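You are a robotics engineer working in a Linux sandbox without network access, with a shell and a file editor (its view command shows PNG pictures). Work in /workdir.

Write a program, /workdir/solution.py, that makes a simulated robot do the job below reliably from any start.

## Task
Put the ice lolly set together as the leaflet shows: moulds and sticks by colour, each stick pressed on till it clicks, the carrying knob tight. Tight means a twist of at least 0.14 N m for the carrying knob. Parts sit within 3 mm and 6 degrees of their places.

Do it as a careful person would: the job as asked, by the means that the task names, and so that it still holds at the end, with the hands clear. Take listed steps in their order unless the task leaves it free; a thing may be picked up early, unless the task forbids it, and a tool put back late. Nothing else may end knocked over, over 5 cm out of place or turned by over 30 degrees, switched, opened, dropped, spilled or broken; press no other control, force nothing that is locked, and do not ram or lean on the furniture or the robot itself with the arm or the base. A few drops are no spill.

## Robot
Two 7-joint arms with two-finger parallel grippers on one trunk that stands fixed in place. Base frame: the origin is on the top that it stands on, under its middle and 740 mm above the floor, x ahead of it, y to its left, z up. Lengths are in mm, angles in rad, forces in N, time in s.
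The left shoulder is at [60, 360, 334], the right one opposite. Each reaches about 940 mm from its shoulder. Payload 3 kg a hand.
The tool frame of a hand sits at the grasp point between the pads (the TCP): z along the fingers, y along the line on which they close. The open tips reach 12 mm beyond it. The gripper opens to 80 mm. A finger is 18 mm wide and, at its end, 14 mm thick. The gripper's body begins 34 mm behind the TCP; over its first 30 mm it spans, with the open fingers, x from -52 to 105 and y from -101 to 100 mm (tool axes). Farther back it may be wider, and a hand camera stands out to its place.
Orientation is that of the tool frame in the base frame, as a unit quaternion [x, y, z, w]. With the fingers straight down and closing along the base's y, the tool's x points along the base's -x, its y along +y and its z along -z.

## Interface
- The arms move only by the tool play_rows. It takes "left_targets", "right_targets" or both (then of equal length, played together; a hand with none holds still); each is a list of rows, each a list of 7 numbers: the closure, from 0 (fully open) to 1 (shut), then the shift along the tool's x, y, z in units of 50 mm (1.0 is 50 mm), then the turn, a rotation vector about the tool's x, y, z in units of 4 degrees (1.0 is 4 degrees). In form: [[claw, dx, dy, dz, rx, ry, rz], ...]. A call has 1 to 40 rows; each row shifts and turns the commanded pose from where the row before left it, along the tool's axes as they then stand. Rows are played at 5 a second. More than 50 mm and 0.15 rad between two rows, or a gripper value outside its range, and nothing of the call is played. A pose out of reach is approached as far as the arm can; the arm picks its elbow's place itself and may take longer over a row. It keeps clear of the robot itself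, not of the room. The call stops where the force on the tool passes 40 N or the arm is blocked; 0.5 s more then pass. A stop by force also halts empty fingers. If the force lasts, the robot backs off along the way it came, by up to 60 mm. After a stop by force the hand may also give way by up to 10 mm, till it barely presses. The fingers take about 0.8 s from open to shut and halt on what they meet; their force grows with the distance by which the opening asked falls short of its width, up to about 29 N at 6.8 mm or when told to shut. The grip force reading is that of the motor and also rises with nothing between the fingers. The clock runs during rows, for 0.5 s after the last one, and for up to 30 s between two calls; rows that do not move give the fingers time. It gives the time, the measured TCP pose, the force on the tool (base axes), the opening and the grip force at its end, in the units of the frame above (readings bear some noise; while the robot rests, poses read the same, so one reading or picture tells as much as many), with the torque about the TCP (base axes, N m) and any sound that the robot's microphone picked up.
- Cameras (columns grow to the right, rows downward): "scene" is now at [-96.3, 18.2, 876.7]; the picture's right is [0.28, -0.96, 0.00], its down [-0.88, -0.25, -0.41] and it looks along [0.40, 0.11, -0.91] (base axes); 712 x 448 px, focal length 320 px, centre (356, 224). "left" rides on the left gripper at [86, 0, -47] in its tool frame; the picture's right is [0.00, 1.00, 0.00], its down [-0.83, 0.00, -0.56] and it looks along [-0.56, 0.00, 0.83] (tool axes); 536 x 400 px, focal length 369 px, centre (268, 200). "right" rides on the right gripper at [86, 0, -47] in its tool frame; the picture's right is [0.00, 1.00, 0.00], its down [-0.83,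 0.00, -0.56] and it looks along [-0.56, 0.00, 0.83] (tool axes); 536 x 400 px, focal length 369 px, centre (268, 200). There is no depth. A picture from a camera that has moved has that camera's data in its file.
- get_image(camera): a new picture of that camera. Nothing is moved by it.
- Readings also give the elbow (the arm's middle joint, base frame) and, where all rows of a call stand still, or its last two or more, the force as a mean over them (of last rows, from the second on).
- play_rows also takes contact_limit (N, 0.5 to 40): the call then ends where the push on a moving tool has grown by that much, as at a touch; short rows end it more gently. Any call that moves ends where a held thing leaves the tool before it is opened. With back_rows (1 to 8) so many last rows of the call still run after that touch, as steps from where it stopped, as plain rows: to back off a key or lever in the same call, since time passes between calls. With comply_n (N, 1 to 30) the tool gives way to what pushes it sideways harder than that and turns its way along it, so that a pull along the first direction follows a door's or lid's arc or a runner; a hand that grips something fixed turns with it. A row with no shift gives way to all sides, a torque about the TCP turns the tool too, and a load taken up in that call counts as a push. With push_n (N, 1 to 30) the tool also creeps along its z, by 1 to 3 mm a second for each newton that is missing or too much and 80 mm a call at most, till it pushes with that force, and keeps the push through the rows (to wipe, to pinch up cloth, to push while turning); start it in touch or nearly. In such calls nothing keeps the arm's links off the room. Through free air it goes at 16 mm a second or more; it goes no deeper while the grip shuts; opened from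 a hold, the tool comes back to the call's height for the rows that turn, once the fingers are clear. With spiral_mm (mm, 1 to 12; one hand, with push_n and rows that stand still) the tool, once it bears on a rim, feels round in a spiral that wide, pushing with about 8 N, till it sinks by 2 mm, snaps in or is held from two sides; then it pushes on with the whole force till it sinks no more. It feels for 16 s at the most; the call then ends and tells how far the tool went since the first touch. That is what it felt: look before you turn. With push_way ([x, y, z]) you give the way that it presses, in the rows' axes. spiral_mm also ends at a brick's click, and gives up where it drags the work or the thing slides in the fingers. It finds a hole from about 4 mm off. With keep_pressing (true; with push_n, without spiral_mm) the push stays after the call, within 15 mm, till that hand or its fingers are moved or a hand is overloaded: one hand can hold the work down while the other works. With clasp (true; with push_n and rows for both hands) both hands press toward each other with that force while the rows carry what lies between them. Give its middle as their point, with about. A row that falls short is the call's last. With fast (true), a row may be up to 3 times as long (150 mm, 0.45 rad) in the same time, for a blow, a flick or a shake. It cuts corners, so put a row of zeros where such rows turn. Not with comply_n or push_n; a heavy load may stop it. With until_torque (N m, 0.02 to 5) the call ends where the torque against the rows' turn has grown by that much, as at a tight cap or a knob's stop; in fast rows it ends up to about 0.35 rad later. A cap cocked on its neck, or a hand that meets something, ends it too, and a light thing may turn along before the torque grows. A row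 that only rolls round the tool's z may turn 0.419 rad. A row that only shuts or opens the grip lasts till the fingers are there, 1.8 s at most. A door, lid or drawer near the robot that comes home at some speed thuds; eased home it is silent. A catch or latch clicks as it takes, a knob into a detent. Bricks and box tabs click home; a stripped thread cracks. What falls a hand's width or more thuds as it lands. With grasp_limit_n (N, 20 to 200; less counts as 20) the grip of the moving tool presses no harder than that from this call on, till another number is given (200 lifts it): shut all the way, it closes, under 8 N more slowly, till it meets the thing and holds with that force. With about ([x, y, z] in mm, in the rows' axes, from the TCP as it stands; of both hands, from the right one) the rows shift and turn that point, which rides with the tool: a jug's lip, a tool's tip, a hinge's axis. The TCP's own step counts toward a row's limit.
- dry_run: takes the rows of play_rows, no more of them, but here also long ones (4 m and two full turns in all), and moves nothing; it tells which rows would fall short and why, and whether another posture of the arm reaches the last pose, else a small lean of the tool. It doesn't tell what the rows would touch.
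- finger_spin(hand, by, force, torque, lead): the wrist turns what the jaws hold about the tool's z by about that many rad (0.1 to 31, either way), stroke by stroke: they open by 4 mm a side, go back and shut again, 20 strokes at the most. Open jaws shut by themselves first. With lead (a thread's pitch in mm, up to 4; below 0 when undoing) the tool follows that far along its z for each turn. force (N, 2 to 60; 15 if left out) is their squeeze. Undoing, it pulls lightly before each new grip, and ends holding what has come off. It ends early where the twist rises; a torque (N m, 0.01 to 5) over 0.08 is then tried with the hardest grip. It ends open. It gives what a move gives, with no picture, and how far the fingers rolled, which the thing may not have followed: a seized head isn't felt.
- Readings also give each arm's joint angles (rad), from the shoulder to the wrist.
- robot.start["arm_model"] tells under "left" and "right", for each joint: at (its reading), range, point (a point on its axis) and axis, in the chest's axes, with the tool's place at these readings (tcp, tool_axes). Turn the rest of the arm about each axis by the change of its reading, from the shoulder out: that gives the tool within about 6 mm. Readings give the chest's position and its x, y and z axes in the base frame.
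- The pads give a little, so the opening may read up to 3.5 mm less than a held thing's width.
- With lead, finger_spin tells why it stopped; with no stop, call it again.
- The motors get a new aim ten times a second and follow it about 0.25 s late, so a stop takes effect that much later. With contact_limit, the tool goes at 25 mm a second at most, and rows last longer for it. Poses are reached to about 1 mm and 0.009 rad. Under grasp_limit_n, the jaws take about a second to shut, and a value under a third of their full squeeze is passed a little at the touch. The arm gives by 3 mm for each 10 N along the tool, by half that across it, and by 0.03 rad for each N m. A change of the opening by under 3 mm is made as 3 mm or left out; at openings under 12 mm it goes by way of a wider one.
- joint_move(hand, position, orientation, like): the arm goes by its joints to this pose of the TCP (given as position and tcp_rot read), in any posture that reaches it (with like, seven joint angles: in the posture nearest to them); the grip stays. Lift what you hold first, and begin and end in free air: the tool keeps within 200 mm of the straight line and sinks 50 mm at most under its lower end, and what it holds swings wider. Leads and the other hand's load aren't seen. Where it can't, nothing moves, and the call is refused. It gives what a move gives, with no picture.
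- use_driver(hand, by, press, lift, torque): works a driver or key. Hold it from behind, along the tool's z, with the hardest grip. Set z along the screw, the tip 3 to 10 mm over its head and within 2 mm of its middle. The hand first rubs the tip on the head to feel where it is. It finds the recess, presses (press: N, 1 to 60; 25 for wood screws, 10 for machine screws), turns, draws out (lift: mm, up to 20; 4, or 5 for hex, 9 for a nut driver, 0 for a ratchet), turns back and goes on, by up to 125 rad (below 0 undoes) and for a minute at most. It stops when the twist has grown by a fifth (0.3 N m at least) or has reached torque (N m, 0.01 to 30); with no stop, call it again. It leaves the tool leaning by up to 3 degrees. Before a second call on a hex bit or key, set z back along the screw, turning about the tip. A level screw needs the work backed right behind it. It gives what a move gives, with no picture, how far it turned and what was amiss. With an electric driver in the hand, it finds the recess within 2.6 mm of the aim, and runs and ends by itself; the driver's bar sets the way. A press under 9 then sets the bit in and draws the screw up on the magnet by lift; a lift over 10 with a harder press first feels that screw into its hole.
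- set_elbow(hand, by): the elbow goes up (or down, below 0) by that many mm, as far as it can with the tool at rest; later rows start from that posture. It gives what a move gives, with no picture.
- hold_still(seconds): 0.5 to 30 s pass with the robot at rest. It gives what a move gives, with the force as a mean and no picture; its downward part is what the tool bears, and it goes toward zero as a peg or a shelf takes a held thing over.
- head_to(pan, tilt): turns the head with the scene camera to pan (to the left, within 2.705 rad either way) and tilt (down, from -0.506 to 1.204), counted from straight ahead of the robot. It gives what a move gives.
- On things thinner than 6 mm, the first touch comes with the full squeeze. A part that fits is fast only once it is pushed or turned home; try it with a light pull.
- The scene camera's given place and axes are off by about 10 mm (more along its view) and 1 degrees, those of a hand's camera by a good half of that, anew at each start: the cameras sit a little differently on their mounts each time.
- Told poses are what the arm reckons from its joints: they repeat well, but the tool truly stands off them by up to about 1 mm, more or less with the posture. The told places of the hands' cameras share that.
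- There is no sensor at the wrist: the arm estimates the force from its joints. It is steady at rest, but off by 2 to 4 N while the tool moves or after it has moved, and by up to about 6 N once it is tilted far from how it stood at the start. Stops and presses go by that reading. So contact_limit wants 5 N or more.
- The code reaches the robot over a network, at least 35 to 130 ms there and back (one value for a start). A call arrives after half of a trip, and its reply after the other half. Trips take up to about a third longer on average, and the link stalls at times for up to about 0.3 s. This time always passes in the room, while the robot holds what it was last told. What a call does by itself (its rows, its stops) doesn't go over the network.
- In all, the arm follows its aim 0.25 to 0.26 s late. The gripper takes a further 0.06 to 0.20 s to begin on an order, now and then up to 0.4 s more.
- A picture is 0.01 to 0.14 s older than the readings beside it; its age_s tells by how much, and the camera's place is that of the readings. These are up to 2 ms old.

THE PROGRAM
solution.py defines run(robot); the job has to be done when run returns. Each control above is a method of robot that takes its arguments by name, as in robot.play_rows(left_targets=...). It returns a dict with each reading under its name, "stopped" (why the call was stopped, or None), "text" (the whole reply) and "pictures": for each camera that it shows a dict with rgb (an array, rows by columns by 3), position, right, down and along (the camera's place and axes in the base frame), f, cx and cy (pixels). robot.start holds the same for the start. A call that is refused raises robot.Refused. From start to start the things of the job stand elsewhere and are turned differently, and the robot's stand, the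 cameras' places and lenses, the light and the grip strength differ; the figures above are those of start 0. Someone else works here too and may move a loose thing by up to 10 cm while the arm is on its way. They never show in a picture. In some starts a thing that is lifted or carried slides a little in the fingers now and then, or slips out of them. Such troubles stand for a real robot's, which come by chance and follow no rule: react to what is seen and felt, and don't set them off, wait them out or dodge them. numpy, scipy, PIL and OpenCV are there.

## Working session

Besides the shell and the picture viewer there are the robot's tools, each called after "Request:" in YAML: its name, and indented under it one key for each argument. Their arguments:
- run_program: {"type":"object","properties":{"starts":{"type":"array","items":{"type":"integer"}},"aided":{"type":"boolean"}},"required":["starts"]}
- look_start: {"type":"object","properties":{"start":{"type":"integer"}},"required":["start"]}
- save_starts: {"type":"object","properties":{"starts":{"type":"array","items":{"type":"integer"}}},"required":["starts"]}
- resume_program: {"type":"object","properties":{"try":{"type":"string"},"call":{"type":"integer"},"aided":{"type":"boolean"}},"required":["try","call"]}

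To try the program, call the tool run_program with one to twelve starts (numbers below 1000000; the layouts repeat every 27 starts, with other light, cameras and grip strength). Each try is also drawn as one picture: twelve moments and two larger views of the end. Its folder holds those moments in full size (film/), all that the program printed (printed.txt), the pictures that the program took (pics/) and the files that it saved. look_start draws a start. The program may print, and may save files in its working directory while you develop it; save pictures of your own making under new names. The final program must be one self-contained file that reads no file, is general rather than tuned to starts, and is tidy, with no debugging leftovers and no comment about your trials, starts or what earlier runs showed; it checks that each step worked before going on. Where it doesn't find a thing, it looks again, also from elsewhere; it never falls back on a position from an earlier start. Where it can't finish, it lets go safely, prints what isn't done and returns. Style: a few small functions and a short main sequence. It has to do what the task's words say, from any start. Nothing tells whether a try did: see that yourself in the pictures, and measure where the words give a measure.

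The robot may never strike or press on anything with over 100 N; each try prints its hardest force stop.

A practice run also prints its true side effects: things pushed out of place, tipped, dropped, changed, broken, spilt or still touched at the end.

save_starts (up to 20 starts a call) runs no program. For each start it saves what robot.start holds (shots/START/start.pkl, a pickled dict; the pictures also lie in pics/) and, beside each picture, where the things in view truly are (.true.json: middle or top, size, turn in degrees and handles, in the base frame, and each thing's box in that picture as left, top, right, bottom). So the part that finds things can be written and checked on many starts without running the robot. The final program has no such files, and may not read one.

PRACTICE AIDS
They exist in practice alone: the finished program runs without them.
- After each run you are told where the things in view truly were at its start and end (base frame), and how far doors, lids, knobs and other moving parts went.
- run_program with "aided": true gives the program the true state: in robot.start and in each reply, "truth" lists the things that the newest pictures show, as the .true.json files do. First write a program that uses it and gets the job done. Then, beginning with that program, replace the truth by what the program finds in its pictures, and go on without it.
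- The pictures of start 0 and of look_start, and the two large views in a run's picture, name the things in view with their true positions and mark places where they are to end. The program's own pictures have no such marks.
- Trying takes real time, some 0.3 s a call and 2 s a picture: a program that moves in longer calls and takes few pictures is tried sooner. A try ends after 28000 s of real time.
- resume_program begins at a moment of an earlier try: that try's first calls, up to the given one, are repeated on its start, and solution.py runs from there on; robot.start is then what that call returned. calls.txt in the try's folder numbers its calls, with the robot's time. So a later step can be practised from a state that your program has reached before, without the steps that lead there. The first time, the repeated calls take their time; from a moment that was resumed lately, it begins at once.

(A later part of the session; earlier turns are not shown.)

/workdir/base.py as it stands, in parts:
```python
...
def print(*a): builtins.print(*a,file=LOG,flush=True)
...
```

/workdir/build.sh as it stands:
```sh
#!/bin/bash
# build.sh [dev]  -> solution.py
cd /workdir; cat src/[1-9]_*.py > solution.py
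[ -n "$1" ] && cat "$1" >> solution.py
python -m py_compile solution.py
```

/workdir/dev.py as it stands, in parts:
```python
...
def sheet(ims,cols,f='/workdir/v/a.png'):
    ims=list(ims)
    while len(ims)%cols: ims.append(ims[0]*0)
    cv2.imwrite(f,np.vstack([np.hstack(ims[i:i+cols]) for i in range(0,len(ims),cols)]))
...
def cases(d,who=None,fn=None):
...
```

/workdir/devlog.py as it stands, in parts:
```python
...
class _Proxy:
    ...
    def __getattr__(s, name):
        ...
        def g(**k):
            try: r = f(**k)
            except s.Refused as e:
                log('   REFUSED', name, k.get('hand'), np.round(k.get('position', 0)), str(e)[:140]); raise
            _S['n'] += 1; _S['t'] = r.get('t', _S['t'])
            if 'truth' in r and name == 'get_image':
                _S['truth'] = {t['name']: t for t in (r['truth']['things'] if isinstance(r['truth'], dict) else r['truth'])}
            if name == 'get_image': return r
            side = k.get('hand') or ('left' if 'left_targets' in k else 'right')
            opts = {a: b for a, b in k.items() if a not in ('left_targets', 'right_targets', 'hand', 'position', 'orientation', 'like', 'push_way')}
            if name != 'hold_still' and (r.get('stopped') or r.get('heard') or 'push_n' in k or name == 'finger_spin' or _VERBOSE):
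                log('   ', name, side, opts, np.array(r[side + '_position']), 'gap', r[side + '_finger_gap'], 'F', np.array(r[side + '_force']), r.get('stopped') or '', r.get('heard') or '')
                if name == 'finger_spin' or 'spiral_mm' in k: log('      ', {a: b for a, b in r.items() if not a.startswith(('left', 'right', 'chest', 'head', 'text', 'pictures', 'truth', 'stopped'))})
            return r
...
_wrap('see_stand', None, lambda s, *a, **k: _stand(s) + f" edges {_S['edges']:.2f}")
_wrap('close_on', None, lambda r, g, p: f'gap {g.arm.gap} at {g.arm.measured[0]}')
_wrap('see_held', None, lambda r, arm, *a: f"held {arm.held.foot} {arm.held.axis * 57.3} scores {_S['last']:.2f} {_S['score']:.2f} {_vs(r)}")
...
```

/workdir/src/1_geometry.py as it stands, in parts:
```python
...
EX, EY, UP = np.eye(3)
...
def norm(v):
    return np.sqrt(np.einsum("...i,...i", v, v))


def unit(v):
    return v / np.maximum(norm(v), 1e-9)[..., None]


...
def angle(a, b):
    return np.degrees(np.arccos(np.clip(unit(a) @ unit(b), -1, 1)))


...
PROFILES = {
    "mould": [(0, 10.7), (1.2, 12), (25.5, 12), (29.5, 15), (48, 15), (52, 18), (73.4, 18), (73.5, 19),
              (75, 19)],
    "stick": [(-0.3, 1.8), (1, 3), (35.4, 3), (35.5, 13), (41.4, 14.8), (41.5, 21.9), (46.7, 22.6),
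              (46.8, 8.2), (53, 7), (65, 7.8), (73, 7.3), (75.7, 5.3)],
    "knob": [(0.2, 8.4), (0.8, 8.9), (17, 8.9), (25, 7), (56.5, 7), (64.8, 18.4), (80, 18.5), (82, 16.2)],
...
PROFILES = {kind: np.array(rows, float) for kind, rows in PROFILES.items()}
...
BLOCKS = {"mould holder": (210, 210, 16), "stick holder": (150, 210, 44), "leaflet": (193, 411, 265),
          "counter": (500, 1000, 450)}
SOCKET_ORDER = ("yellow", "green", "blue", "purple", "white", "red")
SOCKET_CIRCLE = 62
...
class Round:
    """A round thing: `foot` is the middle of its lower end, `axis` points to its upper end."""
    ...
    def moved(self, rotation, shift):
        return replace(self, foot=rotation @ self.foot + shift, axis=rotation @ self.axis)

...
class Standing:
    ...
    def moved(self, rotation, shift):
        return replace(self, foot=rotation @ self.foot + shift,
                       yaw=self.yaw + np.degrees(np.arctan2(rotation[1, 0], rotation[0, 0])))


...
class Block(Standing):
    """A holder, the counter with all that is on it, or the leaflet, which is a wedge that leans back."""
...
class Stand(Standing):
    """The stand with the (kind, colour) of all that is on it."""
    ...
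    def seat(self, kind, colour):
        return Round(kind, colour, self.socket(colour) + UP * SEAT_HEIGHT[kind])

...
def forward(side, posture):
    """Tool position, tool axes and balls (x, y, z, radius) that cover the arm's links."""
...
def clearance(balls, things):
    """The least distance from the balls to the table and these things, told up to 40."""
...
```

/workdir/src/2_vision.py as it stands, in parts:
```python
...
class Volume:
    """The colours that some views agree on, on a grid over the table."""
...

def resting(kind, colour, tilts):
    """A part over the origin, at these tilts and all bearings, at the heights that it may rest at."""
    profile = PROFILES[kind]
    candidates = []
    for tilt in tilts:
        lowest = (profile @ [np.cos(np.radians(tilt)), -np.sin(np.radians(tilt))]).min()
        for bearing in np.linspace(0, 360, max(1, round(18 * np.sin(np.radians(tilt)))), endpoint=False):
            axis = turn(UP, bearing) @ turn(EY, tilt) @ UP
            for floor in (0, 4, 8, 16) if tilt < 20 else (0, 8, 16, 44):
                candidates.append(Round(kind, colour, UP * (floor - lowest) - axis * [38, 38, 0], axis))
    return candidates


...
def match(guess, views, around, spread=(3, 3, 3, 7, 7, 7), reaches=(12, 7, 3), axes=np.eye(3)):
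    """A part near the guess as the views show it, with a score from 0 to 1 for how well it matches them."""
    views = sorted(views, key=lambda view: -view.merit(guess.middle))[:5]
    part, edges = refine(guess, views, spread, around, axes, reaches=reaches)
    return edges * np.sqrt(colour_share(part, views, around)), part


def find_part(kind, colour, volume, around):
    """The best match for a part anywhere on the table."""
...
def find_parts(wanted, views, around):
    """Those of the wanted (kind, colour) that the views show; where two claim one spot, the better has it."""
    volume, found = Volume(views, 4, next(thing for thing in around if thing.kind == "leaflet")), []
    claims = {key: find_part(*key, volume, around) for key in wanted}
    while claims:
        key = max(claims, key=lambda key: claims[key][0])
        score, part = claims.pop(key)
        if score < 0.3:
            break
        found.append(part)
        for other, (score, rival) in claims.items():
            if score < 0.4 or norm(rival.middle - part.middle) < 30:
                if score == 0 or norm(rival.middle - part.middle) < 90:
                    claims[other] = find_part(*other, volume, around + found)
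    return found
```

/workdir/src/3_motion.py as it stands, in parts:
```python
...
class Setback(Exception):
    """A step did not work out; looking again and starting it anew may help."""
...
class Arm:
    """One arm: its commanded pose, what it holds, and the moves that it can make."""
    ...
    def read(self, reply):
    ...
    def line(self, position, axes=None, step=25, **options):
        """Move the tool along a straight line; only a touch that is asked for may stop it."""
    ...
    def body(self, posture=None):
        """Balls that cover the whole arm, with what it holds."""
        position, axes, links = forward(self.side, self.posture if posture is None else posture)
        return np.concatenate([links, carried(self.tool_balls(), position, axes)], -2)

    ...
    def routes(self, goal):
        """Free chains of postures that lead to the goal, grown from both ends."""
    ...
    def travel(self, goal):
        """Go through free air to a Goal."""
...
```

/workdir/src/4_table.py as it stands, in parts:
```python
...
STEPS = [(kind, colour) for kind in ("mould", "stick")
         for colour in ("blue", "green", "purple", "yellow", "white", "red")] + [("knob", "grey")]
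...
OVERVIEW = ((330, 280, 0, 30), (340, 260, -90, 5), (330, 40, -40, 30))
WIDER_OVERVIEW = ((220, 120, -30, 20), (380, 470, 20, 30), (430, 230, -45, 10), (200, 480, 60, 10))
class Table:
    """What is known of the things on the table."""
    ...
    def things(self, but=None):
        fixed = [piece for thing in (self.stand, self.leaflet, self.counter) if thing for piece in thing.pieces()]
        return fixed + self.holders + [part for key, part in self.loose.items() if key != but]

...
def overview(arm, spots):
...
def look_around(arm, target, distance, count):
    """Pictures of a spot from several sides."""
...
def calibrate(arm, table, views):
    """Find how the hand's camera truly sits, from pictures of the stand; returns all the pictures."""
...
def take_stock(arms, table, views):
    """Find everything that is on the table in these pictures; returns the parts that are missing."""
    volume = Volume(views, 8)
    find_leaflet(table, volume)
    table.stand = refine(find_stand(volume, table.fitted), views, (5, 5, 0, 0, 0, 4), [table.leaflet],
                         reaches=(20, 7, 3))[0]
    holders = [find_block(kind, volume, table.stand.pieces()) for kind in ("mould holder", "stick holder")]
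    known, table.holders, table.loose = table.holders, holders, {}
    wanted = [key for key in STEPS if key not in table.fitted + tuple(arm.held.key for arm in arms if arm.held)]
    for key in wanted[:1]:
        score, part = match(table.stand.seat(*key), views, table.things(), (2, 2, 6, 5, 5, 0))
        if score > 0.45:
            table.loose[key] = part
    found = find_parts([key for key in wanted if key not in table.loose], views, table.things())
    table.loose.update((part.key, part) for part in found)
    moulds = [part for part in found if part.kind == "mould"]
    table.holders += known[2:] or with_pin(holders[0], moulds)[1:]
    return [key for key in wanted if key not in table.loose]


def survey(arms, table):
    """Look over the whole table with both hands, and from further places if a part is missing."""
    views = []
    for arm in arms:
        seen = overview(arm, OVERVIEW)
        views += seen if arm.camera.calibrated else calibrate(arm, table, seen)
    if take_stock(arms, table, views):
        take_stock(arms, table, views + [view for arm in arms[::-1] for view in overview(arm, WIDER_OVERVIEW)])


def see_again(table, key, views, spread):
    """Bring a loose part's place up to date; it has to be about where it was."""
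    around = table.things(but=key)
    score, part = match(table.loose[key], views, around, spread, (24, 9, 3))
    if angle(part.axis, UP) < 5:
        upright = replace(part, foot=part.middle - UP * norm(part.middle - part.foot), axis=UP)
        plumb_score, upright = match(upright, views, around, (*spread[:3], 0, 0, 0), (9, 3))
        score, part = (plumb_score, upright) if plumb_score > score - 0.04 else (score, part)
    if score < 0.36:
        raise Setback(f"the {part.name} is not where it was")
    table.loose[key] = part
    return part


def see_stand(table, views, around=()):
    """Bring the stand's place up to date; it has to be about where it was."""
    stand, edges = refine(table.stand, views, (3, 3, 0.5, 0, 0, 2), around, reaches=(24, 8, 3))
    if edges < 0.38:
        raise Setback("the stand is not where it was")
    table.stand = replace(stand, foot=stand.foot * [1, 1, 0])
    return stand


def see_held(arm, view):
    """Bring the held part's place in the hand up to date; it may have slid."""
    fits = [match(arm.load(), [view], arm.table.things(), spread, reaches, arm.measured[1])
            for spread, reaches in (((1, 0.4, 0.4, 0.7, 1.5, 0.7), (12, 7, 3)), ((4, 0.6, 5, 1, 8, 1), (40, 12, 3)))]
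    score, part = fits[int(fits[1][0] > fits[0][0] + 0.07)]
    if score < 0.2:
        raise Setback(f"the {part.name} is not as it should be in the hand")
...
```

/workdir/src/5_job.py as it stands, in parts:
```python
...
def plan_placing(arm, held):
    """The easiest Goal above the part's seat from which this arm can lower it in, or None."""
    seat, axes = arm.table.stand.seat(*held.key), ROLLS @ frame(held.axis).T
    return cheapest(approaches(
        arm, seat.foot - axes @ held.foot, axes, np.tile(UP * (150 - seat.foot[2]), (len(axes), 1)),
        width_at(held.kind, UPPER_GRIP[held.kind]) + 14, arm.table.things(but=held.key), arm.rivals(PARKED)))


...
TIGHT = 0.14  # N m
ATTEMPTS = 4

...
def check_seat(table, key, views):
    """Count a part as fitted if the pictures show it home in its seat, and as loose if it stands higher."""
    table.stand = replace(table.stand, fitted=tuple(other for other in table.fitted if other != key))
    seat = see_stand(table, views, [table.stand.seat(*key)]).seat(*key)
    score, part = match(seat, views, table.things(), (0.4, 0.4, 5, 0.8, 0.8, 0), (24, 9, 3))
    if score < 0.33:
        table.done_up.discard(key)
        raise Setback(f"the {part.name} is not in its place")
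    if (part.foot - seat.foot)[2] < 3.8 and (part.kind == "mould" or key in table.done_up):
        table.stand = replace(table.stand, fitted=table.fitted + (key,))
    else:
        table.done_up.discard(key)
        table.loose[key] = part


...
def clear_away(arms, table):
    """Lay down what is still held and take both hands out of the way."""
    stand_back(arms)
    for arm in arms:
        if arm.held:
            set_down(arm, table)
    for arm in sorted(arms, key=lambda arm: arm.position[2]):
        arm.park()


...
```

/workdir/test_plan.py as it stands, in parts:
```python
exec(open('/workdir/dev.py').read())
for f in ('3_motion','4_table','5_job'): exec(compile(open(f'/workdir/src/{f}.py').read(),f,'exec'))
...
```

```bash
cd /workdir && python - <<'E'
s=open('src/2_vision.py').read()
s=s.replace('''    """Those of the wanted (kind, colour) that the views show; where two claim one spot, the better has it."""
    volume, found = Volume(views, 4, next(thing for thing in around if thing.kind == "leaflet")), []
''','''    """(score, part) for the wanted (kind, colour) that the views show; where two claim one spot, the better has it."""
    volume, found = Volume(views, 4, next(thing for thing in around if thing.kind == "leaflet")), {}
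''')
s=s.replace('''        found.append(part)
        for other''','''        found[key], around = (score, part), around + [part]
        for other''')
s=s.replace("claims[other] = find_part(*other, volume, around + found)","claims[other] = find_part(*other, volume, around)")
s=s.replace('''def resting(kind''','''def lowest(kind, tilt):
    """The height of a tilted part's lowest point above its foot."""
    return (PROFILES[kind] @ [np.cos(np.radians(tilt)), -np.sin(np.radians(tilt))]).min()


def resting(kind''')
s=s.replace('''    profile = PROFILES[kind]
    candidates = []
    for tilt in tilts:
        lowest = (profile @ [np.cos(np.radians(tilt)), -np.sin(np.radians(tilt))]).min()
''','''    candidates = []
    for tilt in tilts:
''')
s=s.replace('''            for floor in (0, 4, 8, 16) if tilt < 20 else (0, 8, 16, 44):
                candidates.append(Round(kind, colour, UP * (floor - lowest) - axis * [38, 38, 0], axis))''','''            for floor in (0, 4, 8, 16) if tilt < 20 else (8, *FLOORS):
                candidates.append(Round(kind, colour, UP * (floor - lowest(kind, tilt)) - axis * [38, 38, 0], axis))''')
open('src/2_vision.py','w').write(s)

s=open('src/1_geometry.py').read()
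s=s.replace('''SOCKET_ORDER =''','''FLOORS = (0, BLOCKS["mould holder"][2], BLOCKS["stick holder"][2])
SOCKET_ORDER =''',1)
open('src/1_geometry.py','w').write(s)

s=open('src/4_table.py').read()
old=s[s.index("    for key in wanted[:1]:"):s.index("    table.holders += known[2:]")]
new='''    found = find_parts(wanted, views, table.things())
    for key in wanted[:1]:
        seated = match(table.stand.seat(*key), views, table.things(), (2, 2, 6, 5, 5, 0))
        if seated[0] > found.get(key, [0.33])[0]:
            found[key] = seated
    table.loose = {key: part for key, (_, part) in found.items()}
    moulds = [part for part in table.loose.values() if part.kind == "mould"]
'''
s=s.replace(old,new)
old=s[s.index("def survey("):s.index("def see_stand(")]
new='''def survey(arms, table):
    """Look over the whole table with both hands, and from further places if a part is missing."""
    if not table.leaflet:
        for arm in arms:
            arm.line(np.append(arm.position[:2], 470), step=40)
    views = []
    for arm in arms:
        seen = overview(arm, OVERVIEW)
        views += seen if arm.camera.calibrated else calibrate(arm, table, seen)
    if take_stock(arms, table, views):
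        views += look_around(arms[-1], table.stand.foot + UP * 60, 230, 2)
        take_stock(arms, table, views + [view for arm in arms[::-1] for view in overview(arm, WIDER_OVERVIEW)])


def grounded(part):
    """A part that lies just about on the table or on a holder, put exactly there."""
    tilt = angle(part.axis, UP)
    error = min((part.foot[2] + lowest(part.kind, tilt) - floor for floor in FLOORS), key=abs)
    return replace(part, foot=part.foot - UP * error) if tilt > 45 and abs(error) < 3.5 else part


def see_again(table, key, views, spread):
    """Bring a loose part's place up to date; it has to be about where it was."""
    around = table.things(but=key)
    score, part = match(table.loose[key], views, around, spread, (24, 9, 3))
    if norm(part.middle - table.loose[key].middle) > 5:
        score, part = match(replace(table.loose[key], foot=table.loose[key].foot + (
            part.middle - table.loose[key].middle) * [1, 1, 0]), views, around, spread, (24, 9, 3))
    if angle(part.axis, UP) < 5:
        upright = replace(part, foot=part.middle - UP * norm(part.middle - part.foot), axis=UP)
        plumb_score, upright = match(upright, views, around, (*spread[:3], 0, 0, 0), (9, 3))
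        score, part = (plumb_score, upright) if plumb_score > score - 0.04 else (score, part)
    if score < 0.28:
        raise Setback(f"the {part.name} is not where it was")
    table.loose[key] = grounded(part)
    return table.loose[key]


'''
s=s.replace(old,new)
s=s.replace('''    around = table.things(but=key)
    score, part = match(table.loose[key], views, around, spread, (24, 9, 3))
    if norm(part.middle - table.loose[key].middle) > 5:
        score, part = match(replace(table.loose[key], foot=table.loose[key].foot + (
            part.middle - table.loose[key].middle) * [1, 1, 0]), views, around, spread, (24, 9, 3))
''','''    known, around = table.loose[key], table.things(but=key)
    score, part = match(known, views, around, spread, (24, 9, 3))
    shift = (part.middle - known.middle) * [1, 1, 0]
    if norm(shift) > 5:
        score, part = match(known.moved(np.eye(3), shift), views, around, spread, (24, 9, 3))
''')
open('src/4_table.py','w').write(s)

s=open('src/5_job.py').read()
s=s.replace('''    for arm in arms:
        arm.line(np.append(arm.position[:2], 470), step=40)
''','')
s=s.replace('''    if score < 0.33:
        table.done_up.discard(key)''','''    if score < 0.28:
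        table.done_up.discard(key)''')
s=s.replace('''    if (part.foot - seat.foot)[2] < 3.8 and (part.kind == "mould" or key in table.done_up):
''','''    proud = (part.foot - seat.foot)[2]
    if proud < 6.5 and key in table.done_up or proud < 3.8 and part.kind == "mould":
''')
s=s.replace("ATTEMPTS = 4","ATTEMPTS = 12")
open('src/5_job.py','w').write(s)
E
sed -i "s/_wrap('close_on', None, lambda r, g, p: f'gap {g.arm.gap} at {g.arm.measured\[0\]}')/_wrap('close_on', None, lambda r, g, p: f'gap {g.arm.gap} at {g.arm.measured[0]} q {g.arm.posture}')/" devlog.py
sed -i "s/if name != 'hold_still' and (r.get('stopped')/if name != 'hold_still' and 'keep_pressing' not in k and (r.get('stopped')/" devlog.py
grep -n "find_parts" test_find.py | head; ./build.sh devlog.py
```

```text
5:    B=blocks(W,S['left'].pieces());found=find_parts(ALL,W,B+S['left'].pieces());print(d,len(found),round(time.time()-t0,1),B[2].foot)
```

Request:
run_program:
  starts: [0,9,21,4]
  aided: true

```text
start 0: the program ran to its end; ended at 883 s after 430 calls; force stops 0; side effects: none; picture: runs/027_start0/film.png
truly, at the start (base frame, mm): ice lolly stand middle [193.0, 59.0, 32.0], turned 103.0 degrees; red lolly mould middle [299.0, 304.0, 42.0], turned -94.0 degrees; yellow lolly mould middle [223.0, 379.0, 42.0], turned -94.0 degrees; green lolly mould middle [214.0, 239.0, 42.0], turned -94.0 degrees; blue lolly mould middle [294.0, 234.0, 42.0], turned -94.0 degrees; purple lolly mould middle [303.0, 374.0, 42.0], turned -94.0 degrees; white lolly mould middle [219.0, 309.0, 42.0], turned -94.0 degrees; red lolly stick middle [212.0, -248.0, 43.0], turned -171.0 degrees; yellow lolly stick middle [341.0, -116.0, 46.0], turned -91.0 degrees; green lolly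 stick middle [260.0, -184.0, 46.0], turned -91.0 degrees; blue lolly stick middle [261.0, -114.0, 46.0], turned -91.0 degrees; purple lolly stick middle [340.0, -186.0, 46.0], turned -91.0 degrees; white lolly stick middle [338.0, -256.0, 46.0], turned -91.0 degrees; carrying knob middle [419.0, 350.0, 22.0], turned -138.0 degrees; bread crumbs canister middle [750.0, -100.0, 285.0], turned 19.0 degrees; rice vinegar bottle middle [750.0, 250.0, 320.0], turned -11.0 degrees
truly, at the end (base frame, mm): ice lolly stand middle [197.0, 56.0, 32.0], turned 103.0 degrees; red lolly mould middle [242.0, 98.0, 50.0], turned -148.0 degrees; yellow lolly mould middle [183.0, 116.0, 50.0], turned -64.0 degrees; green lolly mould middle [138.0, 74.0, 50.0], turned -20.0 degrees; blue lolly mould middle [151.0, 13.0, 50.0], turned -29.0 degrees; purple lolly mould middle [210.0, -5.0, 50.0], turned 4.0 degrees; white lolly mould middle [256.0, 37.0, 50.0], turned -27.0 degrees; red lolly stick middle [242.0, 98.0, 83.0], turned 56.0 degrees; yellow lolly stick middle [183.0, 116.0, 83.0], turned -29.0 degrees; green lolly stick middle [138.0, 74.0, 83.0], turned -144.0 degrees; blue lolly stick middle [151.0, 13.0, 83.0], turned -64.0 degrees; purple lolly stick middle [210.0, -5.0, 83.0], turned -134.0 degrees; white lolly stick middle [256.0, 37.0, 83.0], turned -94.0 degrees; carrying knob middle [197.0, 56.0, 91.0], turned 98.0 degrees
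setback: the yellow stick is not in its place
setback: the right arm found no way
the set is put together

start 9: the program ran to its end; ended at 775 s after 351 calls; force stops 0; side effects: none; picture: runs/027_start9/film.png
truly, at the start (base frame, mm): ice lolly stand middle [196.0, 32.0, 32.0], turned 92.0 degrees; red lolly mould middle [286.0, 289.0, 42.0], turned -85.0 degrees; yellow lolly mould middle [200.0, 352.0, 42.0], turned -85.0 degrees; green lolly mould middle [213.0, 212.0, 42.0], turned -85.0 degrees; blue lolly mould middle [292.0, 220.0, 42.0], turned -85.0 degrees; purple lolly mould middle [279.0, 359.0, 42.0], turned -85.0 degrees; white lolly mould middle [206.0, 282.0, 42.0], turned -85.0 degrees; red lolly stick middle [263.0, -289.0, 46.0], turned -90.0 degrees; yellow lolly stick middle [343.0, -149.0, 46.0], turned -90.0 degrees; green lolly stick middle [263.0, -219.0, 46.0], turned -90.0 degrees; blue lolly stick middle [235.0, -110.0, 46.0], turned -113.0 degrees; purple lolly stick middle [343.0, -219.0, 46.0], turned -90.0 degrees; white lolly stick middle [337.0, -334.0, 44.0], turned -28.0 degrees; carrying knob middle [343.0, 351.0, 31.0], turned 162.0 degrees; rice vinegar bottle middle [750.0, 200.0, 320.0], turned -11.0 degrees; bread crumbs canister middle [750.0, -150.0, 285.0], turned 19.0 degrees
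truly, at the end (base frame, mm): ice lolly stand middle [198.0, 31.0, 32.0], turned 91.0 degrees; red lolly mould middle [251.0, 63.0, 50.0], turned -145.0 degrees; yellow lolly mould middle [197.0, 93.0, 50.0], turned -44.0 degrees; green lolly mould middle [144.0, 60.0, 50.0], turned 4.0 degrees; blue lolly mould middle [145.0, -2.0, 50.0], turned -45.0 degrees; purple lolly mould middle [200.0, -31.0, 50.0], turned -35.0 degrees; white lolly mould middle [252.0, 1.0, 50.0], turned -44.0 degrees; red lolly stick middle [251.0, 63.0, 83.0], turned -60.0 degrees; yellow lolly stick middle [197.0, 93.0, 83.0], turned -21.0 degrees; green lolly stick middle [144.0, 60.0, 83.0], turned 160.0 degrees; blue lolly stick middle [145.0, -2.0, 83.0], turned -144.0 degrees; purple lolly stick middle [200.0, -31.0, 83.0], turned -81.0 degrees; white lolly stick middle [252.0, 1.0, 83.0], turned -79.0 degrees; carrying knob middle [198.0, 31.0, 91.0], turned -22.0 degrees
setback: the yellow stick is not in its place
the set is put together

start 21: the program ran to its end; ended at 1006 s after 553 calls; force stops 0; side effects: none; picture: runs/027_start21/film.png
truly, at the start (base frame, mm): ice lolly stand middle [206.0, 70.0, 32.0], turned -79.0 degrees; red lolly mould middle [293.0, 291.0, 42.0], turned -90.0 degrees; yellow lolly mould middle [213.0, 360.0, 42.0], turned -90.0 degrees; green lolly mould middle [214.0, 220.0, 42.0], turned -90.0 degrees; blue lolly mould middle [294.0, 221.0, 42.0], turned -90.0 degrees; purple lolly mould middle [293.0, 361.0, 42.0], turned -90.0 degrees; white lolly mould middle [213.0, 290.0, 42.0], turned -90.0 degrees; red lolly stick middle [186.0, -291.0, 23.0], turned -168.0 degrees; yellow lolly stick middle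 [330.0, -100.0, 46.0], turned -90.0 degrees; green lolly stick middle [250.0, -170.0, 46.0], turned -90.0 degrees; blue lolly stick middle [250.0, -100.0, 46.0], turned -90.0 degrees; purple lolly stick middle [330.0, -170.0, 46.0], turned -90.0 degrees; white lolly stick middle [330.0, -240.0, 46.0], turned -90.0 degrees; carrying knob middle [361.0, 336.0, 31.0], turned 22.0 degrees; bread crumbs canister middle [750.0, -100.0, 285.0], turned 19.0 degrees; rice vinegar bottle middle [750.0, 250.0, 320.0], turned -11.0 degrees
truly, at the end (base frame, mm): ice lolly stand middle [205.0, 70.0, 32.0], turned -79.0 degrees; red lolly mould middle [158.0, 29.0, 50.0], turned 22.0 degrees; yellow lolly mould middle [217.0, 9.0, 50.0], turned -80.0 degrees; purple lolly mould middle [193.0, 130.0, 50.0], turned -30.0 degrees; white lolly mould middle [147.0, 90.0, 50.0], turned 180.0 degrees; red lolly stick middle [158.0, 29.0, 83.0], turned -50.0 degrees; yellow lolly stick middle [217.0, 9.0, 83.0], turned -70.0 degrees; green lolly stick middle [260.0, 48.0, 84.0], turned -101.0 degrees; blue lolly stick middle [249.0, 107.0, 84.0], turned -111.0 degrees; purple lolly stick middle [193.0, 130.0, 83.0], turned -91.0 degrees; white lolly stick middle [147.0, 90.0, 83.0], turned -132.0 degrees; carrying knob middle [434.0, -376.0, 15.0], turned -43.0 degrees
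setback: the stand is not where it was
setback: the stand is not where it was
setback: the white mould was laid down to be taken anew
setback: the right arm found no way
setback: the carrying knob is not as it should be in the hand
setback: the stand is not where it was
setback: the carrying knob was laid down to be taken anew
setback: the carrying knob is not as it should be in the hand
setback: the leaflet is not to be seen
setback: the leaflet is not to be seen
setback: the leaflet is not to be seen
setback: the leaflet is not to be seen
not done: grey knob

start 4: the program ran to its end; ended at 681 s after 337 calls; force stops 0; side effects: none; picture: runs/027_start4/film.png
truly, at the start (base frame, mm): ice lolly stand middle [285.0, 33.0, 32.0], turned -93.0 degrees; red lolly mould middle [360.0, 290.0, 42.0], turned -90.0 degrees; yellow lolly mould middle [280.0, 360.0, 42.0], turned -90.0 degrees; green lolly mould middle [280.0, 220.0, 42.0], turned -90.0 degrees; blue lolly mould middle [360.0, 220.0, 42.0], turned -90.0 degrees; purple lolly mould middle [360.0, 360.0, 42.0], turned -90.0 degrees; white lolly mould middle [280.0, 290.0, 42.0], turned -90.0 degrees; red lolly stick middle [214.0, -300.0, 24.0], turned 172.0 degrees; yellow lolly stick middle [386.0, -119.0, 46.0], turned -81.0 degrees; green lolly stick middle [318.0, -201.0, 46.0], turned -81.0 degrees; blue lolly stick middle [307.0, -132.0, 46.0], turned -81.0 degrees; purple lolly stick middle [397.0, -188.0, 46.0], turned -81.0 degrees; white lolly stick middle [408.0, -257.0, 46.0], turned -81.0 degrees; carrying knob middle [430.0, 290.0, 57.0], turned -90.0 degrees; rice vinegar bottle middle [800.0, 250.0, 320.0], turned -11.0 degrees; bread crumbs canister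 middle [800.0, -100.0, 285.0], turned 19.0 degrees
truly, at the end (base frame, mm): ice lolly stand middle [286.0, 34.0, 32.0], turned -94.0 degrees; red lolly mould middle [231.0, 6.0, 50.0], turned -101.0 degrees; yellow lolly mould middle [282.0, -29.0, 50.0], turned -150.0 degrees; green lolly mould middle [338.0, -1.0, 50.0], turned -91.0 degrees; blue lolly mould middle [342.0, 61.0, 50.0], turned -130.0 degrees; purple lolly mould middle [290.0, 96.0, 50.0], turned 9.0 degrees; white lolly mould middle [234.0, 68.0, 50.0], turned -91.0 degrees; red lolly stick middle [231.0, 6.0, 83.0], turned 118.0 degrees; yellow lolly stick middle [282.0, -29.0, 83.0], turned -92.0 degrees; green lolly stick middle [338.0, -1.0, 83.0], turned -62.0 degrees; blue lolly stick middle [342.0, 61.0, 83.0], turned -92.0 degrees; purple lolly stick middle [290.0, 96.0, 83.0], turned -81.0 degrees; white lolly stick middle [234.0, 68.0, 83.0], turned -12.0 degrees; carrying knob middle [286.0, 34.0, 91.0], turned -71.0 degrees
the set is put together
```

```bash
cd /workdir && grep -v "find_block\|see_stand ->\|press ->" runs/027_start21/log.txt | cut -c1-215 | grep -n "" | sed -n '/purple.)$/,$p' | grep -B7 -A1 '!!' | head -150
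```

```text
38:[ 99   173] check_seat -> True score 0.49 yellow mould mid [219.1  10.4  50.6] tilt 0.8 | err [0.1 0.4 0.6] true tilt 0 
39:[ 99   173] advance ======== ('mould', 'white')
40:[ 99   173] choose_grasp -> right h66 pitch -30 d0 open 55 cost 5.6 z [-3.8  3.3 -8.7] (3s)
41:[102   180] see_again -> white mould mid [213.7 290.5  42.6] tilt 0.0 | err [0.7 0.5 0.6] true tilt 0 score 0.34 
42:[105   185] close_on -> gap 37.6 at [213.7 290.4  71.4] q [ 0.9  0.7  0.4  1.9  0.5  0.5 -1.7] 
43:[109   191] see_held -> held [33.4  0.8 57. ] [-28.3  -0.6 -49.8] scores 0.28 0.35 white mould mid [148.   91.4 187.5] tilt 0.7 | err [-0.   0.4  1.5] true tilt 1 
44:[111   196] see_held -> held [33.6  0.9 56.7] [-28.4  -0.8 -49.8] scores 0.23 0.24 white mould mid [148.8  91.9  87.2] tilt 0.4 | err [0.8 0.9 1.2] true tilt 1 
45:[111   196] !! see_stand the stand is not where it was
46:[127   223] take_stock -> missing [] stand [206.   71.2   0. ] 281.5 | err [-0.   1.2] 0.5 
47:      carrying knob [358.9 343.9  31.3] 82
48:      red stick [ 185.4 -290.3   22.7] 120
49:      white stick [ 330.5 -238.8   52.5] 20 (15s)
50:[127   223] advance ======== ('mould', 'white')
51:[129   242] see_held -> held [33.3  0.1 56.4] [-28.1  -0.3 -50. ] scores 0.33 0.36 white mould mid [146.8  90.8 187.6] tilt 0.6 | err [0.8 0.8 1.6] true tilt 1 
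52:[131   247] see_held -> held [33.1  0.  56.3] [-27.8  -0.6 -50.1] scores 0.22 0.22 white mould mid [148.5  92.1  87.4] tilt 0.4 | err [0.5 1.1 1.4] true tilt 1 
53:[131   247] !! see_stand the stand is not where it was
54:[147   274] take_stock -> missing [] stand [205.8  71.    0. ] 281.5 | err [-0.2  1. ] 0.5 
55:      carrying knob [358.8 343.8  31.4] 81
56:      red stick [ 184.4 -290.4   22.8] 123
57:      white stick [ 330.1 -238.5   51.6] 13 (16s)
58:[147   274] advance ======== ('mould', 'white')
59:[150   297]     play_rows right {'contact_limit': 8} [ 450.4 -359.9   63. ] gap 37.3 F [0.  0.4 1.2] stopped in row 6 (right hand): the force on the tool changed by as much as was asked; the commanded pose now lies 
60:[152   299] !! start_part the white mould was laid down to be taken anew
61:[169   324] take_stock -> missing [] stand [205.9  71.2   0. ] 281.6 | err [-0.1  1.2] 0.6 
--
137:[349   664]    REFUSED joint_move right [159.  30. 214.] it found no way there; nothing moved
138:[349   664]    REFUSED joint_move right [159.  30. 214.] it found no way there; nothing moved
139:[349   664]    REFUSED joint_move right [229.  30. 254.] it found no way there; nothing moved
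140:[349   664]    REFUSED joint_move right [229.  30. 254.] it found no way there; nothing moved
141:[349   664]    REFUSED joint_move right [229.  30. 254.] it found no way there; nothing moved
142:[349   664]    REFUSED joint_move right [229.  30. 254.] it found no way there; nothing moved
143:[350   667]    REFUSED joint_move right [159.  30. 214.] it found no way there; nothing moved
144:[350   667] !! put_in the right arm found no way
145:[365   692] take_stock -> missing [] stand [205.   70.6   0. ] 281.1 | err [-0.   0.6] 0.1 
--
156:[376   721]     play_rows right {'push_n': 14} [158.9  29.  108. ] gap 15.2 F [-0.2 -0.9 13.8]  snap
157:[379   724] check_seat -> True score 0.56 red stick mid [158.6  30.   84.2] tilt 0.8 | err [0.6 1.  1.2] true tilt 0 
158:[379   724] advance ======== ('knob', 'grey')
159:[386   740] see_again -> carrying knob mid [359.3 343.1  31.3] tilt 80.7 | err [0.3 1.1 0.3] true tilt 81 score 0.51 
160:[386   740] choose_grasp -> right h75 pitch 60 d0 open 56 cost 9.0 z [ 3.2  1.5 -9.3] (3s)
161:[391   755] see_again -> carrying knob mid [360.4 343.4  31. ] tilt 81.2 | err [ 1.4  1.4 -0. ] true tilt 81 score 0.43 
162:[394   760] close_on -> gap 36.6 at [328.5 332.8  36.4] q [ 1.3  0.9 -0.   1.5 -0.5  0.5  1.4] 
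163:[398   765] !! see_held the carrying knob is not as it should be in the hand
164:[413   790] take_stock -> missing [] stand [204.9  70.9   0. ] 281.0 | err [-0.1  0.9] 0.0  (4s)
165:[413   790] advance ======== ('knob', 'grey')
166:[415   795] see_held -> held [-65.2  -0.   38.9] [ 48.5   0.2 -30.4] scores 0.20 0.18 carrying knob mid [205.5  71.7 190.2] tilt 2.1 | err [ 1.5 -0.3 -1.8] true tilt 0 
167:[415   795] !! see_stand the stand is not where it was
168:[430   821] take_stock -> missing [] stand [205.   70.8   0. ] 281.0 | err [-0.   0.8] 0.0  (3s)
169:[430   821] advance ======== ('knob', 'grey')
170:[436   833] !! start_part the carrying knob was laid down to be taken anew
171:[454   860] take_stock -> missing [] stand [205.   70.9   0. ] 281.1 | err [-0.   0.9] 0.1 
172:      carrying knob [ 469.8 -322.7   15.8] 80 (6s)
173:[454   860] advance ======== ('knob', 'grey')
174:[460   876] see_again -> carrying knob mid [ 469.5 -323.8   15.1] tilt 80.9 | err [0.5 0.2 0.1] true tilt 81 score 0.40 
175:[460   876] choose_grasp -> right h75 pitch -30 d0 open 56 cost 6.7 z [ 5.   5.9 -6.3] 
176:[463   883] see_again -> carrying knob mid [ 468.2 -324.1   14.9] tilt 81.2 | err [-0.8 -0.1 -0.1] true tilt 81 score 0.43 
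177:[466   887] close_on -> gap 36.3 at [ 445.9 -349.7   20.4] q [-0.8  0.5  0.5  2.6  1.9  0.6  0.1] 
178:[470   897] see_held -> held [38.3  0.  64.8] [-29.6  -0.5 -49. ] scores 0.52 0.54 carrying knob mid [204.3  71.1 191. ] tilt 1.0 | err [-0.7  0.1  0. ] true tilt 1 
179:[472   901] !! see_held the carrying knob is not as it should be in the hand
180:[536  1000]     play_rows right {'contact_limit': 8} [ 450.3 -359.3   70. ] gap 36.3 F [2.1 0.6 1.8] stopped in row 6 (right hand): the force on the tool changed by as much as was asked; the commanded pose now lies 
```

View /workdir/runs/027_start21/film.png

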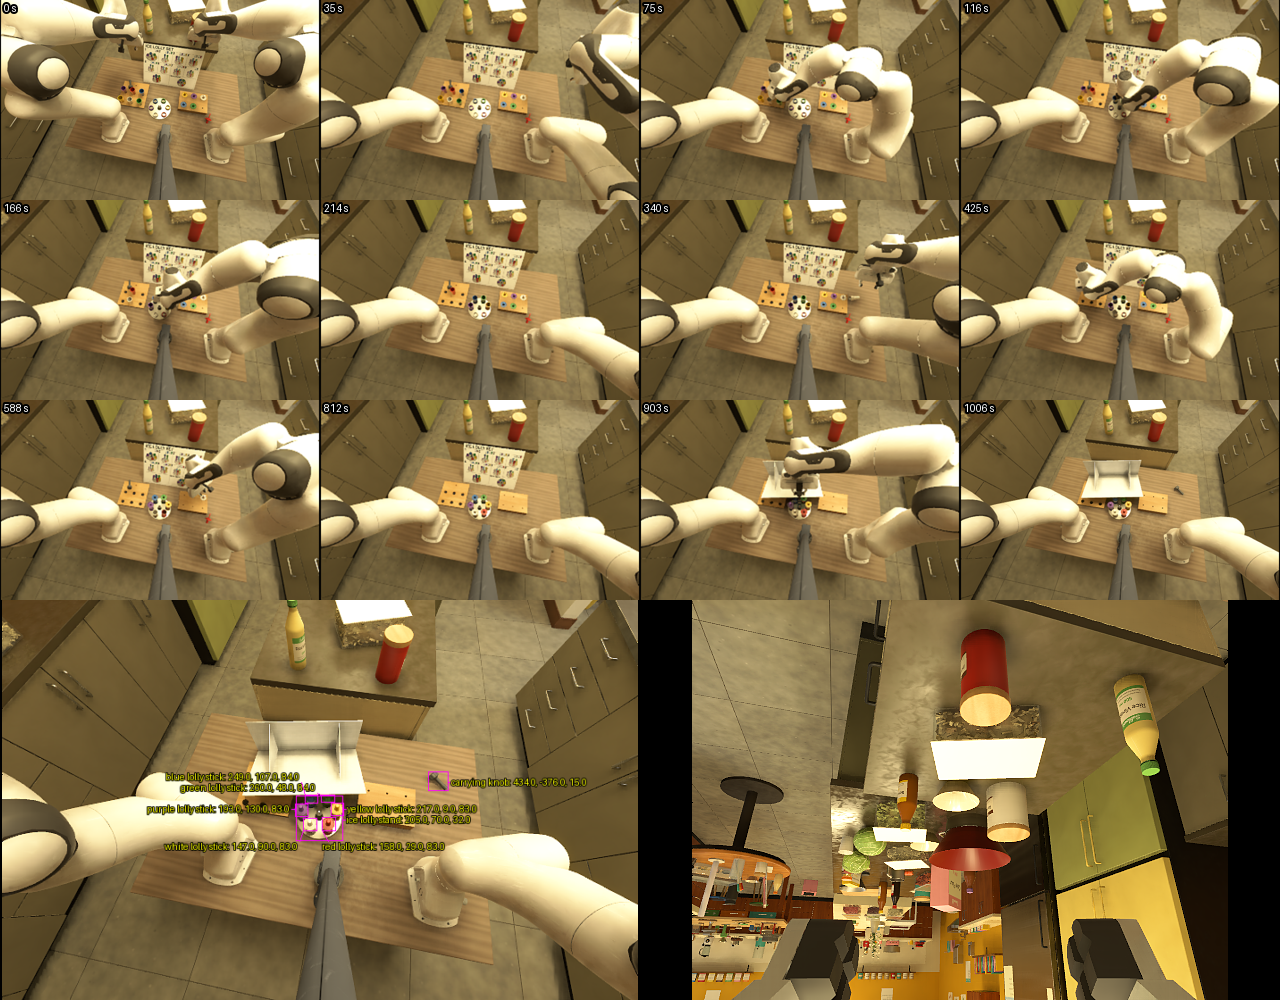

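```bash
cd /workdir && sed -n 455,474p runs/027_start21/calls.txt | tr '\n' ';'; ls runs/027_start21/film; grep -n "find_block -> leaflet" runs/027_start21/log.txt | tail -8; python - <<'E'
exec(open('/workdir/dev.py').read())
ims=[]
for c in cases('027_start21',None,'match'):
    if 455<=c['n']<=473:
        for v in c['a'][1]:
            if v.file not in [f for f,_ in ims]:
                im=cv2.imread(v.file);cv2.putText(im,str(c['n']),(3,14),0,.5,(255,255,255),1);ims.append((v.file,im))
sheet([i for _,i in ims],3)
E
```

```text
455 868.2 s joint_move;456 869.8 s play_rows;457 869.9 s get_image;458 874.5 s joint_move;459 876.1 s play_rows;460 876.2 s get_image;461 878.1 s play_rows;462 882.6 s joint_move;463 882.7 s get_image;464 884.1 s play_rows;465 886.1 s play_rows;466 887.3 s play_rows;467 888.9 s play_rows;468 896.0 s joint_move;469 897.4 s play_rows;470 897.5 s get_image;471 901.3 s play_rows;472 901.4 s get_image;473 903.1 s play_rows;474 907.4 s joint_move;00_0s.png
01_35s.png
02_75s.png
03_116s.png
04_166s.png
05_214s.png
06_340s.png
07_425s.png
08_588s.png
09_812s.png
10_903s.png
11_1006s.png
5:[ 30    48] find_block -> leaflet [512.2  36.6   0. ] -0 
68:[127   223] find_block -> leaflet [512.   25.8   0. ] -0 
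80:[147   274] find_block -> leaflet [511.9  25.2   0. ] -0 
90:[169   324] find_block -> leaflet [512.1  36.6   0. ] -0 
206:[365   692] find_block -> leaflet [512.2  36.5   0. ] -0 
233:[413   790] find_block -> leaflet [512.   25.7   0. ] -0 
240:[430   821] find_block -> leaflet [512.   25.8   0. ] -0 
246:[454   860] find_block -> leaflet [512.1  36.4   0. ] -0 
```

View /workdir/v/a.png

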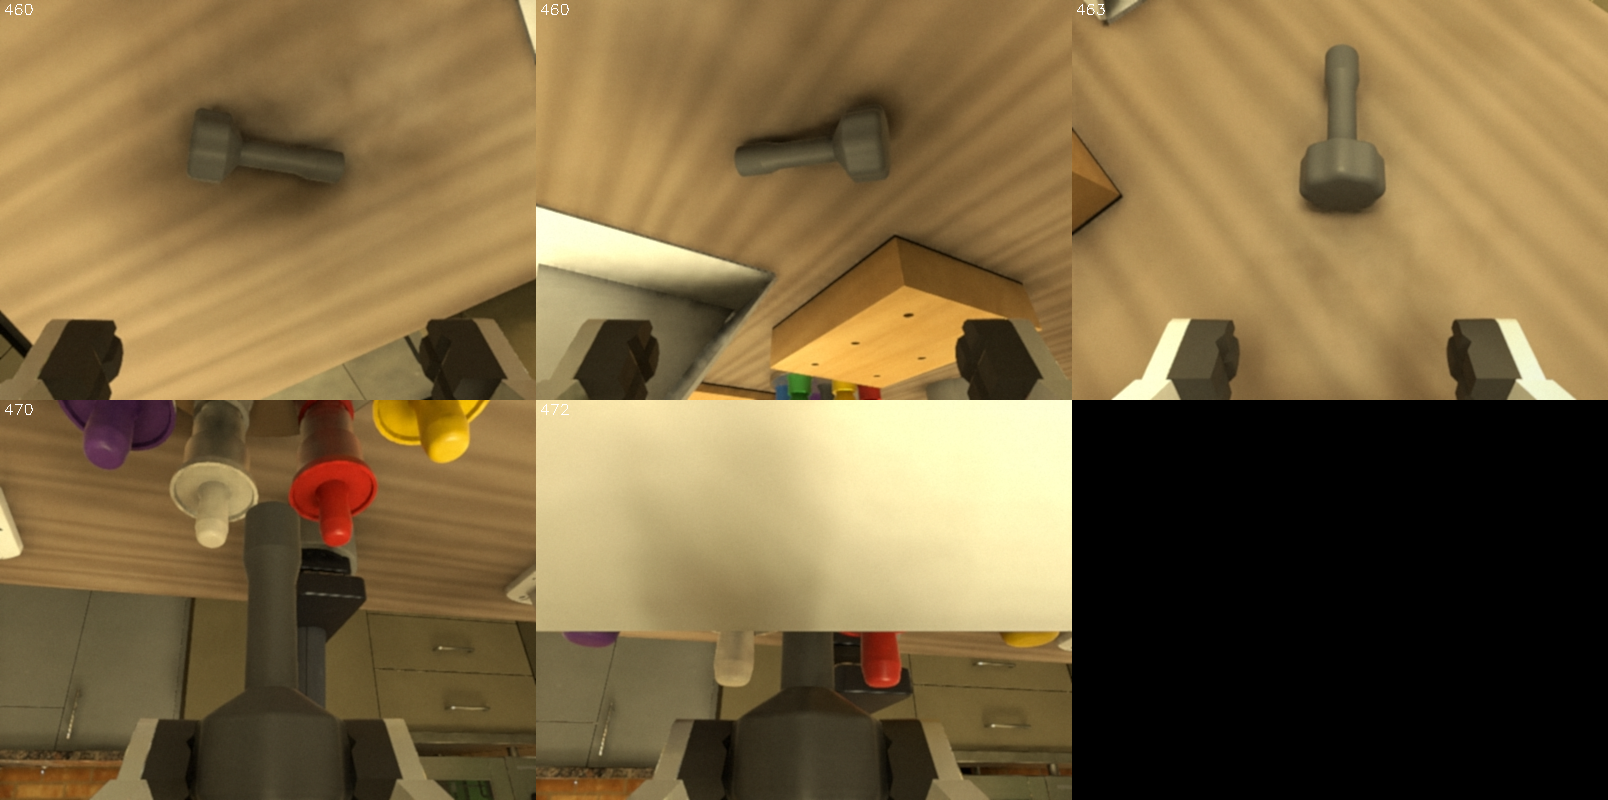

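```bash
cd /workdir && cat > exp_path.py <<'E'

np.set_printoptions(precision=2,suppress=True,linewidth=200)
def run(robot):
    tb=Table();arms=L,R=Arm(robot,'left',tb),Arm(robot,'right',tb);L.other,R.other=R,L
    tb.leaflet=Block('leaflet',np.array([512.1,36.4,0]));tb.counter=Block('counter',tb.leaflet.foot+EX*365)
    tb.stand=Stand(np.array([205,70.9,0]),281.1,tuple(STEPS[:12]));tb.holders=[Block('mould holder',np.array([288,291.,0])),Block('stick holder',np.array([290,-170.,0]))]
    R.opening=0;R.held=Round('knob','grey',np.array([37.5,0,65.]),unit(np.array([-.5,0,-.866])))
    g=plan_placing(R,R.held);print('start',R.posture,R.position,'goal',g.posture,g.position)
    for chain,_ in zip(R.routes(g.posture),range(3)):
        print('chain',np.array(chain))
        path=np.linspace(R.posture,chain[0],15);print(clearance(R.body(path)[:,4:],[tb.leaflet]),forward('right',path)[0].round().T)
    jm=robot.joint_move
    class P:
        Refused=robot.Refused
        def __getattr__(s,n): return getattr(robot,n)
        def joint_move(s,**k):
            try: r=jm(**k)
            except robot.Refused as e: print('refused',np.array(k['like']));raise
            print('like',np.array(k['like']),'got',np.array(r['right_joint angles']),r['t'],r['text'][:200]);return r
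    R.robot=P();R.travel(g)
E
./build.sh exp_path.py
```

```text
(no output)
```

Request:
resume_program:
  try: "runs/027_start21"
  call: 467
  aided: true

```text
start 21: the program ran to its end; ended at 886 s after 2 calls; force stops 0; side effects: il handle is still touched; picture: runs/028_start21/film.png
truly, at the start (base frame, mm): ice lolly stand middle [206.0, 70.0, 32.0], turned -79.0 degrees; red lolly mould middle [293.0, 291.0, 42.0], turned -90.0 degrees; yellow lolly mould middle [213.0, 360.0, 42.0], turned -90.0 degrees; green lolly mould middle [214.0, 220.0, 42.0], turned -90.0 degrees; blue lolly mould middle [294.0, 221.0, 42.0], turned -90.0 degrees; purple lolly mould middle [293.0, 361.0, 42.0], turned -90.0 degrees; white lolly mould middle [213.0, 290.0, 42.0], turned -90.0 degrees; red lolly stick middle [186.0, -291.0, 23.0], turned -168.0 degrees; yellow lolly stick middle [330.0, -100.0, 46.0], turned -90.0 degrees; green lolly stick middle [250.0, -170.0, 46.0], turned -90.0 degrees; blue lolly stick middle [250.0, -100.0, 46.0], turned -90.0 degrees; purple lolly stick middle [330.0, -170.0, 46.0], turned -90.0 degrees; white lolly stick middle [330.0, -240.0, 46.0], turned -90.0 degrees; carrying knob middle [361.0, 336.0, 31.0], turned 22.0 degrees; bread crumbs canister middle [750.0, -100.0, 285.0], turned 19.0 degrees; rice vinegar bottle middle [750.0, 250.0, 320.0], turned -11.0 degrees
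truly, at the end (base frame, mm): ice lolly stand middle [205.0, 70.0, 32.0], turned -79.0 degrees; red lolly mould middle [158.0, 29.0, 50.0], turned 23.0 degrees; white lolly mould middle [147.0, 90.0, 50.0], turned 180.0 degrees; red lolly stick middle [158.0, 29.0, 83.0], turned -50.0 degrees; yellow lolly stick middle [217.0, 9.0, 83.0], turned -70.0 degrees; green lolly stick middle [260.0, 48.0, 84.0], turned -100.0 degrees; blue lolly stick middle [249.0, 107.0, 84.0], turned -111.0 degrees; purple lolly stick middle [193.0, 130.0, 83.0], turned -91.0 degrees; white lolly stick middle [147.0, 90.0, 83.0], turned -132.0 degrees; carrying knob middle [205.0, 69.0, 192.0], turned 45.0 degrees; ice lolly set leaflet middle [364.0, 145.0, 87.0], turned -79.0 degrees; mould holder middle [288.0, 291.0, 15.0], turned -90.0 degrees; stick holder middle [290.0, -170.0, 22.0], turned -90.0 degrees
start [-0.79 -0.03  0.61  2.81  1.78  0.78  0.51] [ 445.2 -349.6  130.1] goal [ 1.1   0.05 -0.    2.29  0.45  1.18 -2.47] [205.02  70.9  225.04]
chain [[ 1.07 -0.07 -0.    2.19  0.43  1.39 -2.4 ]
 [ 1.1   0.05 -0.    2.29  0.45  1.18 -2.47]]
[40.   40.   30.37 39.08 40.   40.   40.   40.   40.   40.   40.   40.   40.   40.   40.  ] [[ 445.  459.  465.  465.  457.  443.  424.  401.  374.  346.  317.  287.  258.  230.  204.]
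 [-350. -307. -262. -216. -172. -130.  -91.  -57.  -26.   -0.   21.   38.   52.   63.   71.]
 [ 130.  146.  162.  177.  192.  207.  221.  234.  247.  259.  270.  282.  293.  305.  317.]]
chain [[ 0.97  0.09  0.    2.11  0.36  1.33 -2.5 ]
 [ 1.1   0.05 -0.    2.29  0.45  1.18 -2.47]]
[40.   40.   25.36 38.55 40.   39.8  30.86 26.99 34.79 40.   40.   40.   40.   40.   40.  ] [[ 445.  460.  468.  470.  465.  456.  442.  425.  405.  383.  361.  339.  317.  295.  275.]
 [-350. -309. -267. -225. -184. -145. -108.  -75.  -45.  -19.    4.   24.   41.   57.   71.]
 [ 130.  144.  157.  169.  181.  192.  202.  211.  220.  227.  234.  241.  248.  256.  264.]]
chain [[ 1.   -0.28  0.05  2.41  0.42  1.39 -2.43]
 [ 1.1   0.05 -0.    2.29  0.45  1.18 -2.47]]
[40.   40.   37.26 40.   40.   40.   40.   40.   40.   40.   40.   40.   40.   40.   40.  ] [[ 445.  453.  455.  450.  438.  421.  399.  374.  346.  317.  287.  259.  231.  205.  182.]
 [-350. -309. -266. -224. -183. -145. -111.  -81.  -56.  -36.  -20.   -9.   -1.    3.    5.]
 [ 130.  145.  160.  174.  189.  203.  217.  230.  242.  255.  267.  279.  291.  303.  315.]]
like [ 1.07 -0.07 -0.    2.19  0.43  1.39 -2.4 ] got [ 1.   -0.07  0.07  2.18  0.43  1.4  -2.4 ] 884.6 t: 884.6
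left_position: [338.0, 274.0, 800.3]
left_tcp_rot: [0.142, 0.953, -0.04, 0.265]
left_force: [-0.8, -3.0, -1.6]
left_wrist_torque: [-0.04, 0.21, 0.04]
left_finger_gap: 79.9
left_grip_force: 0.
```

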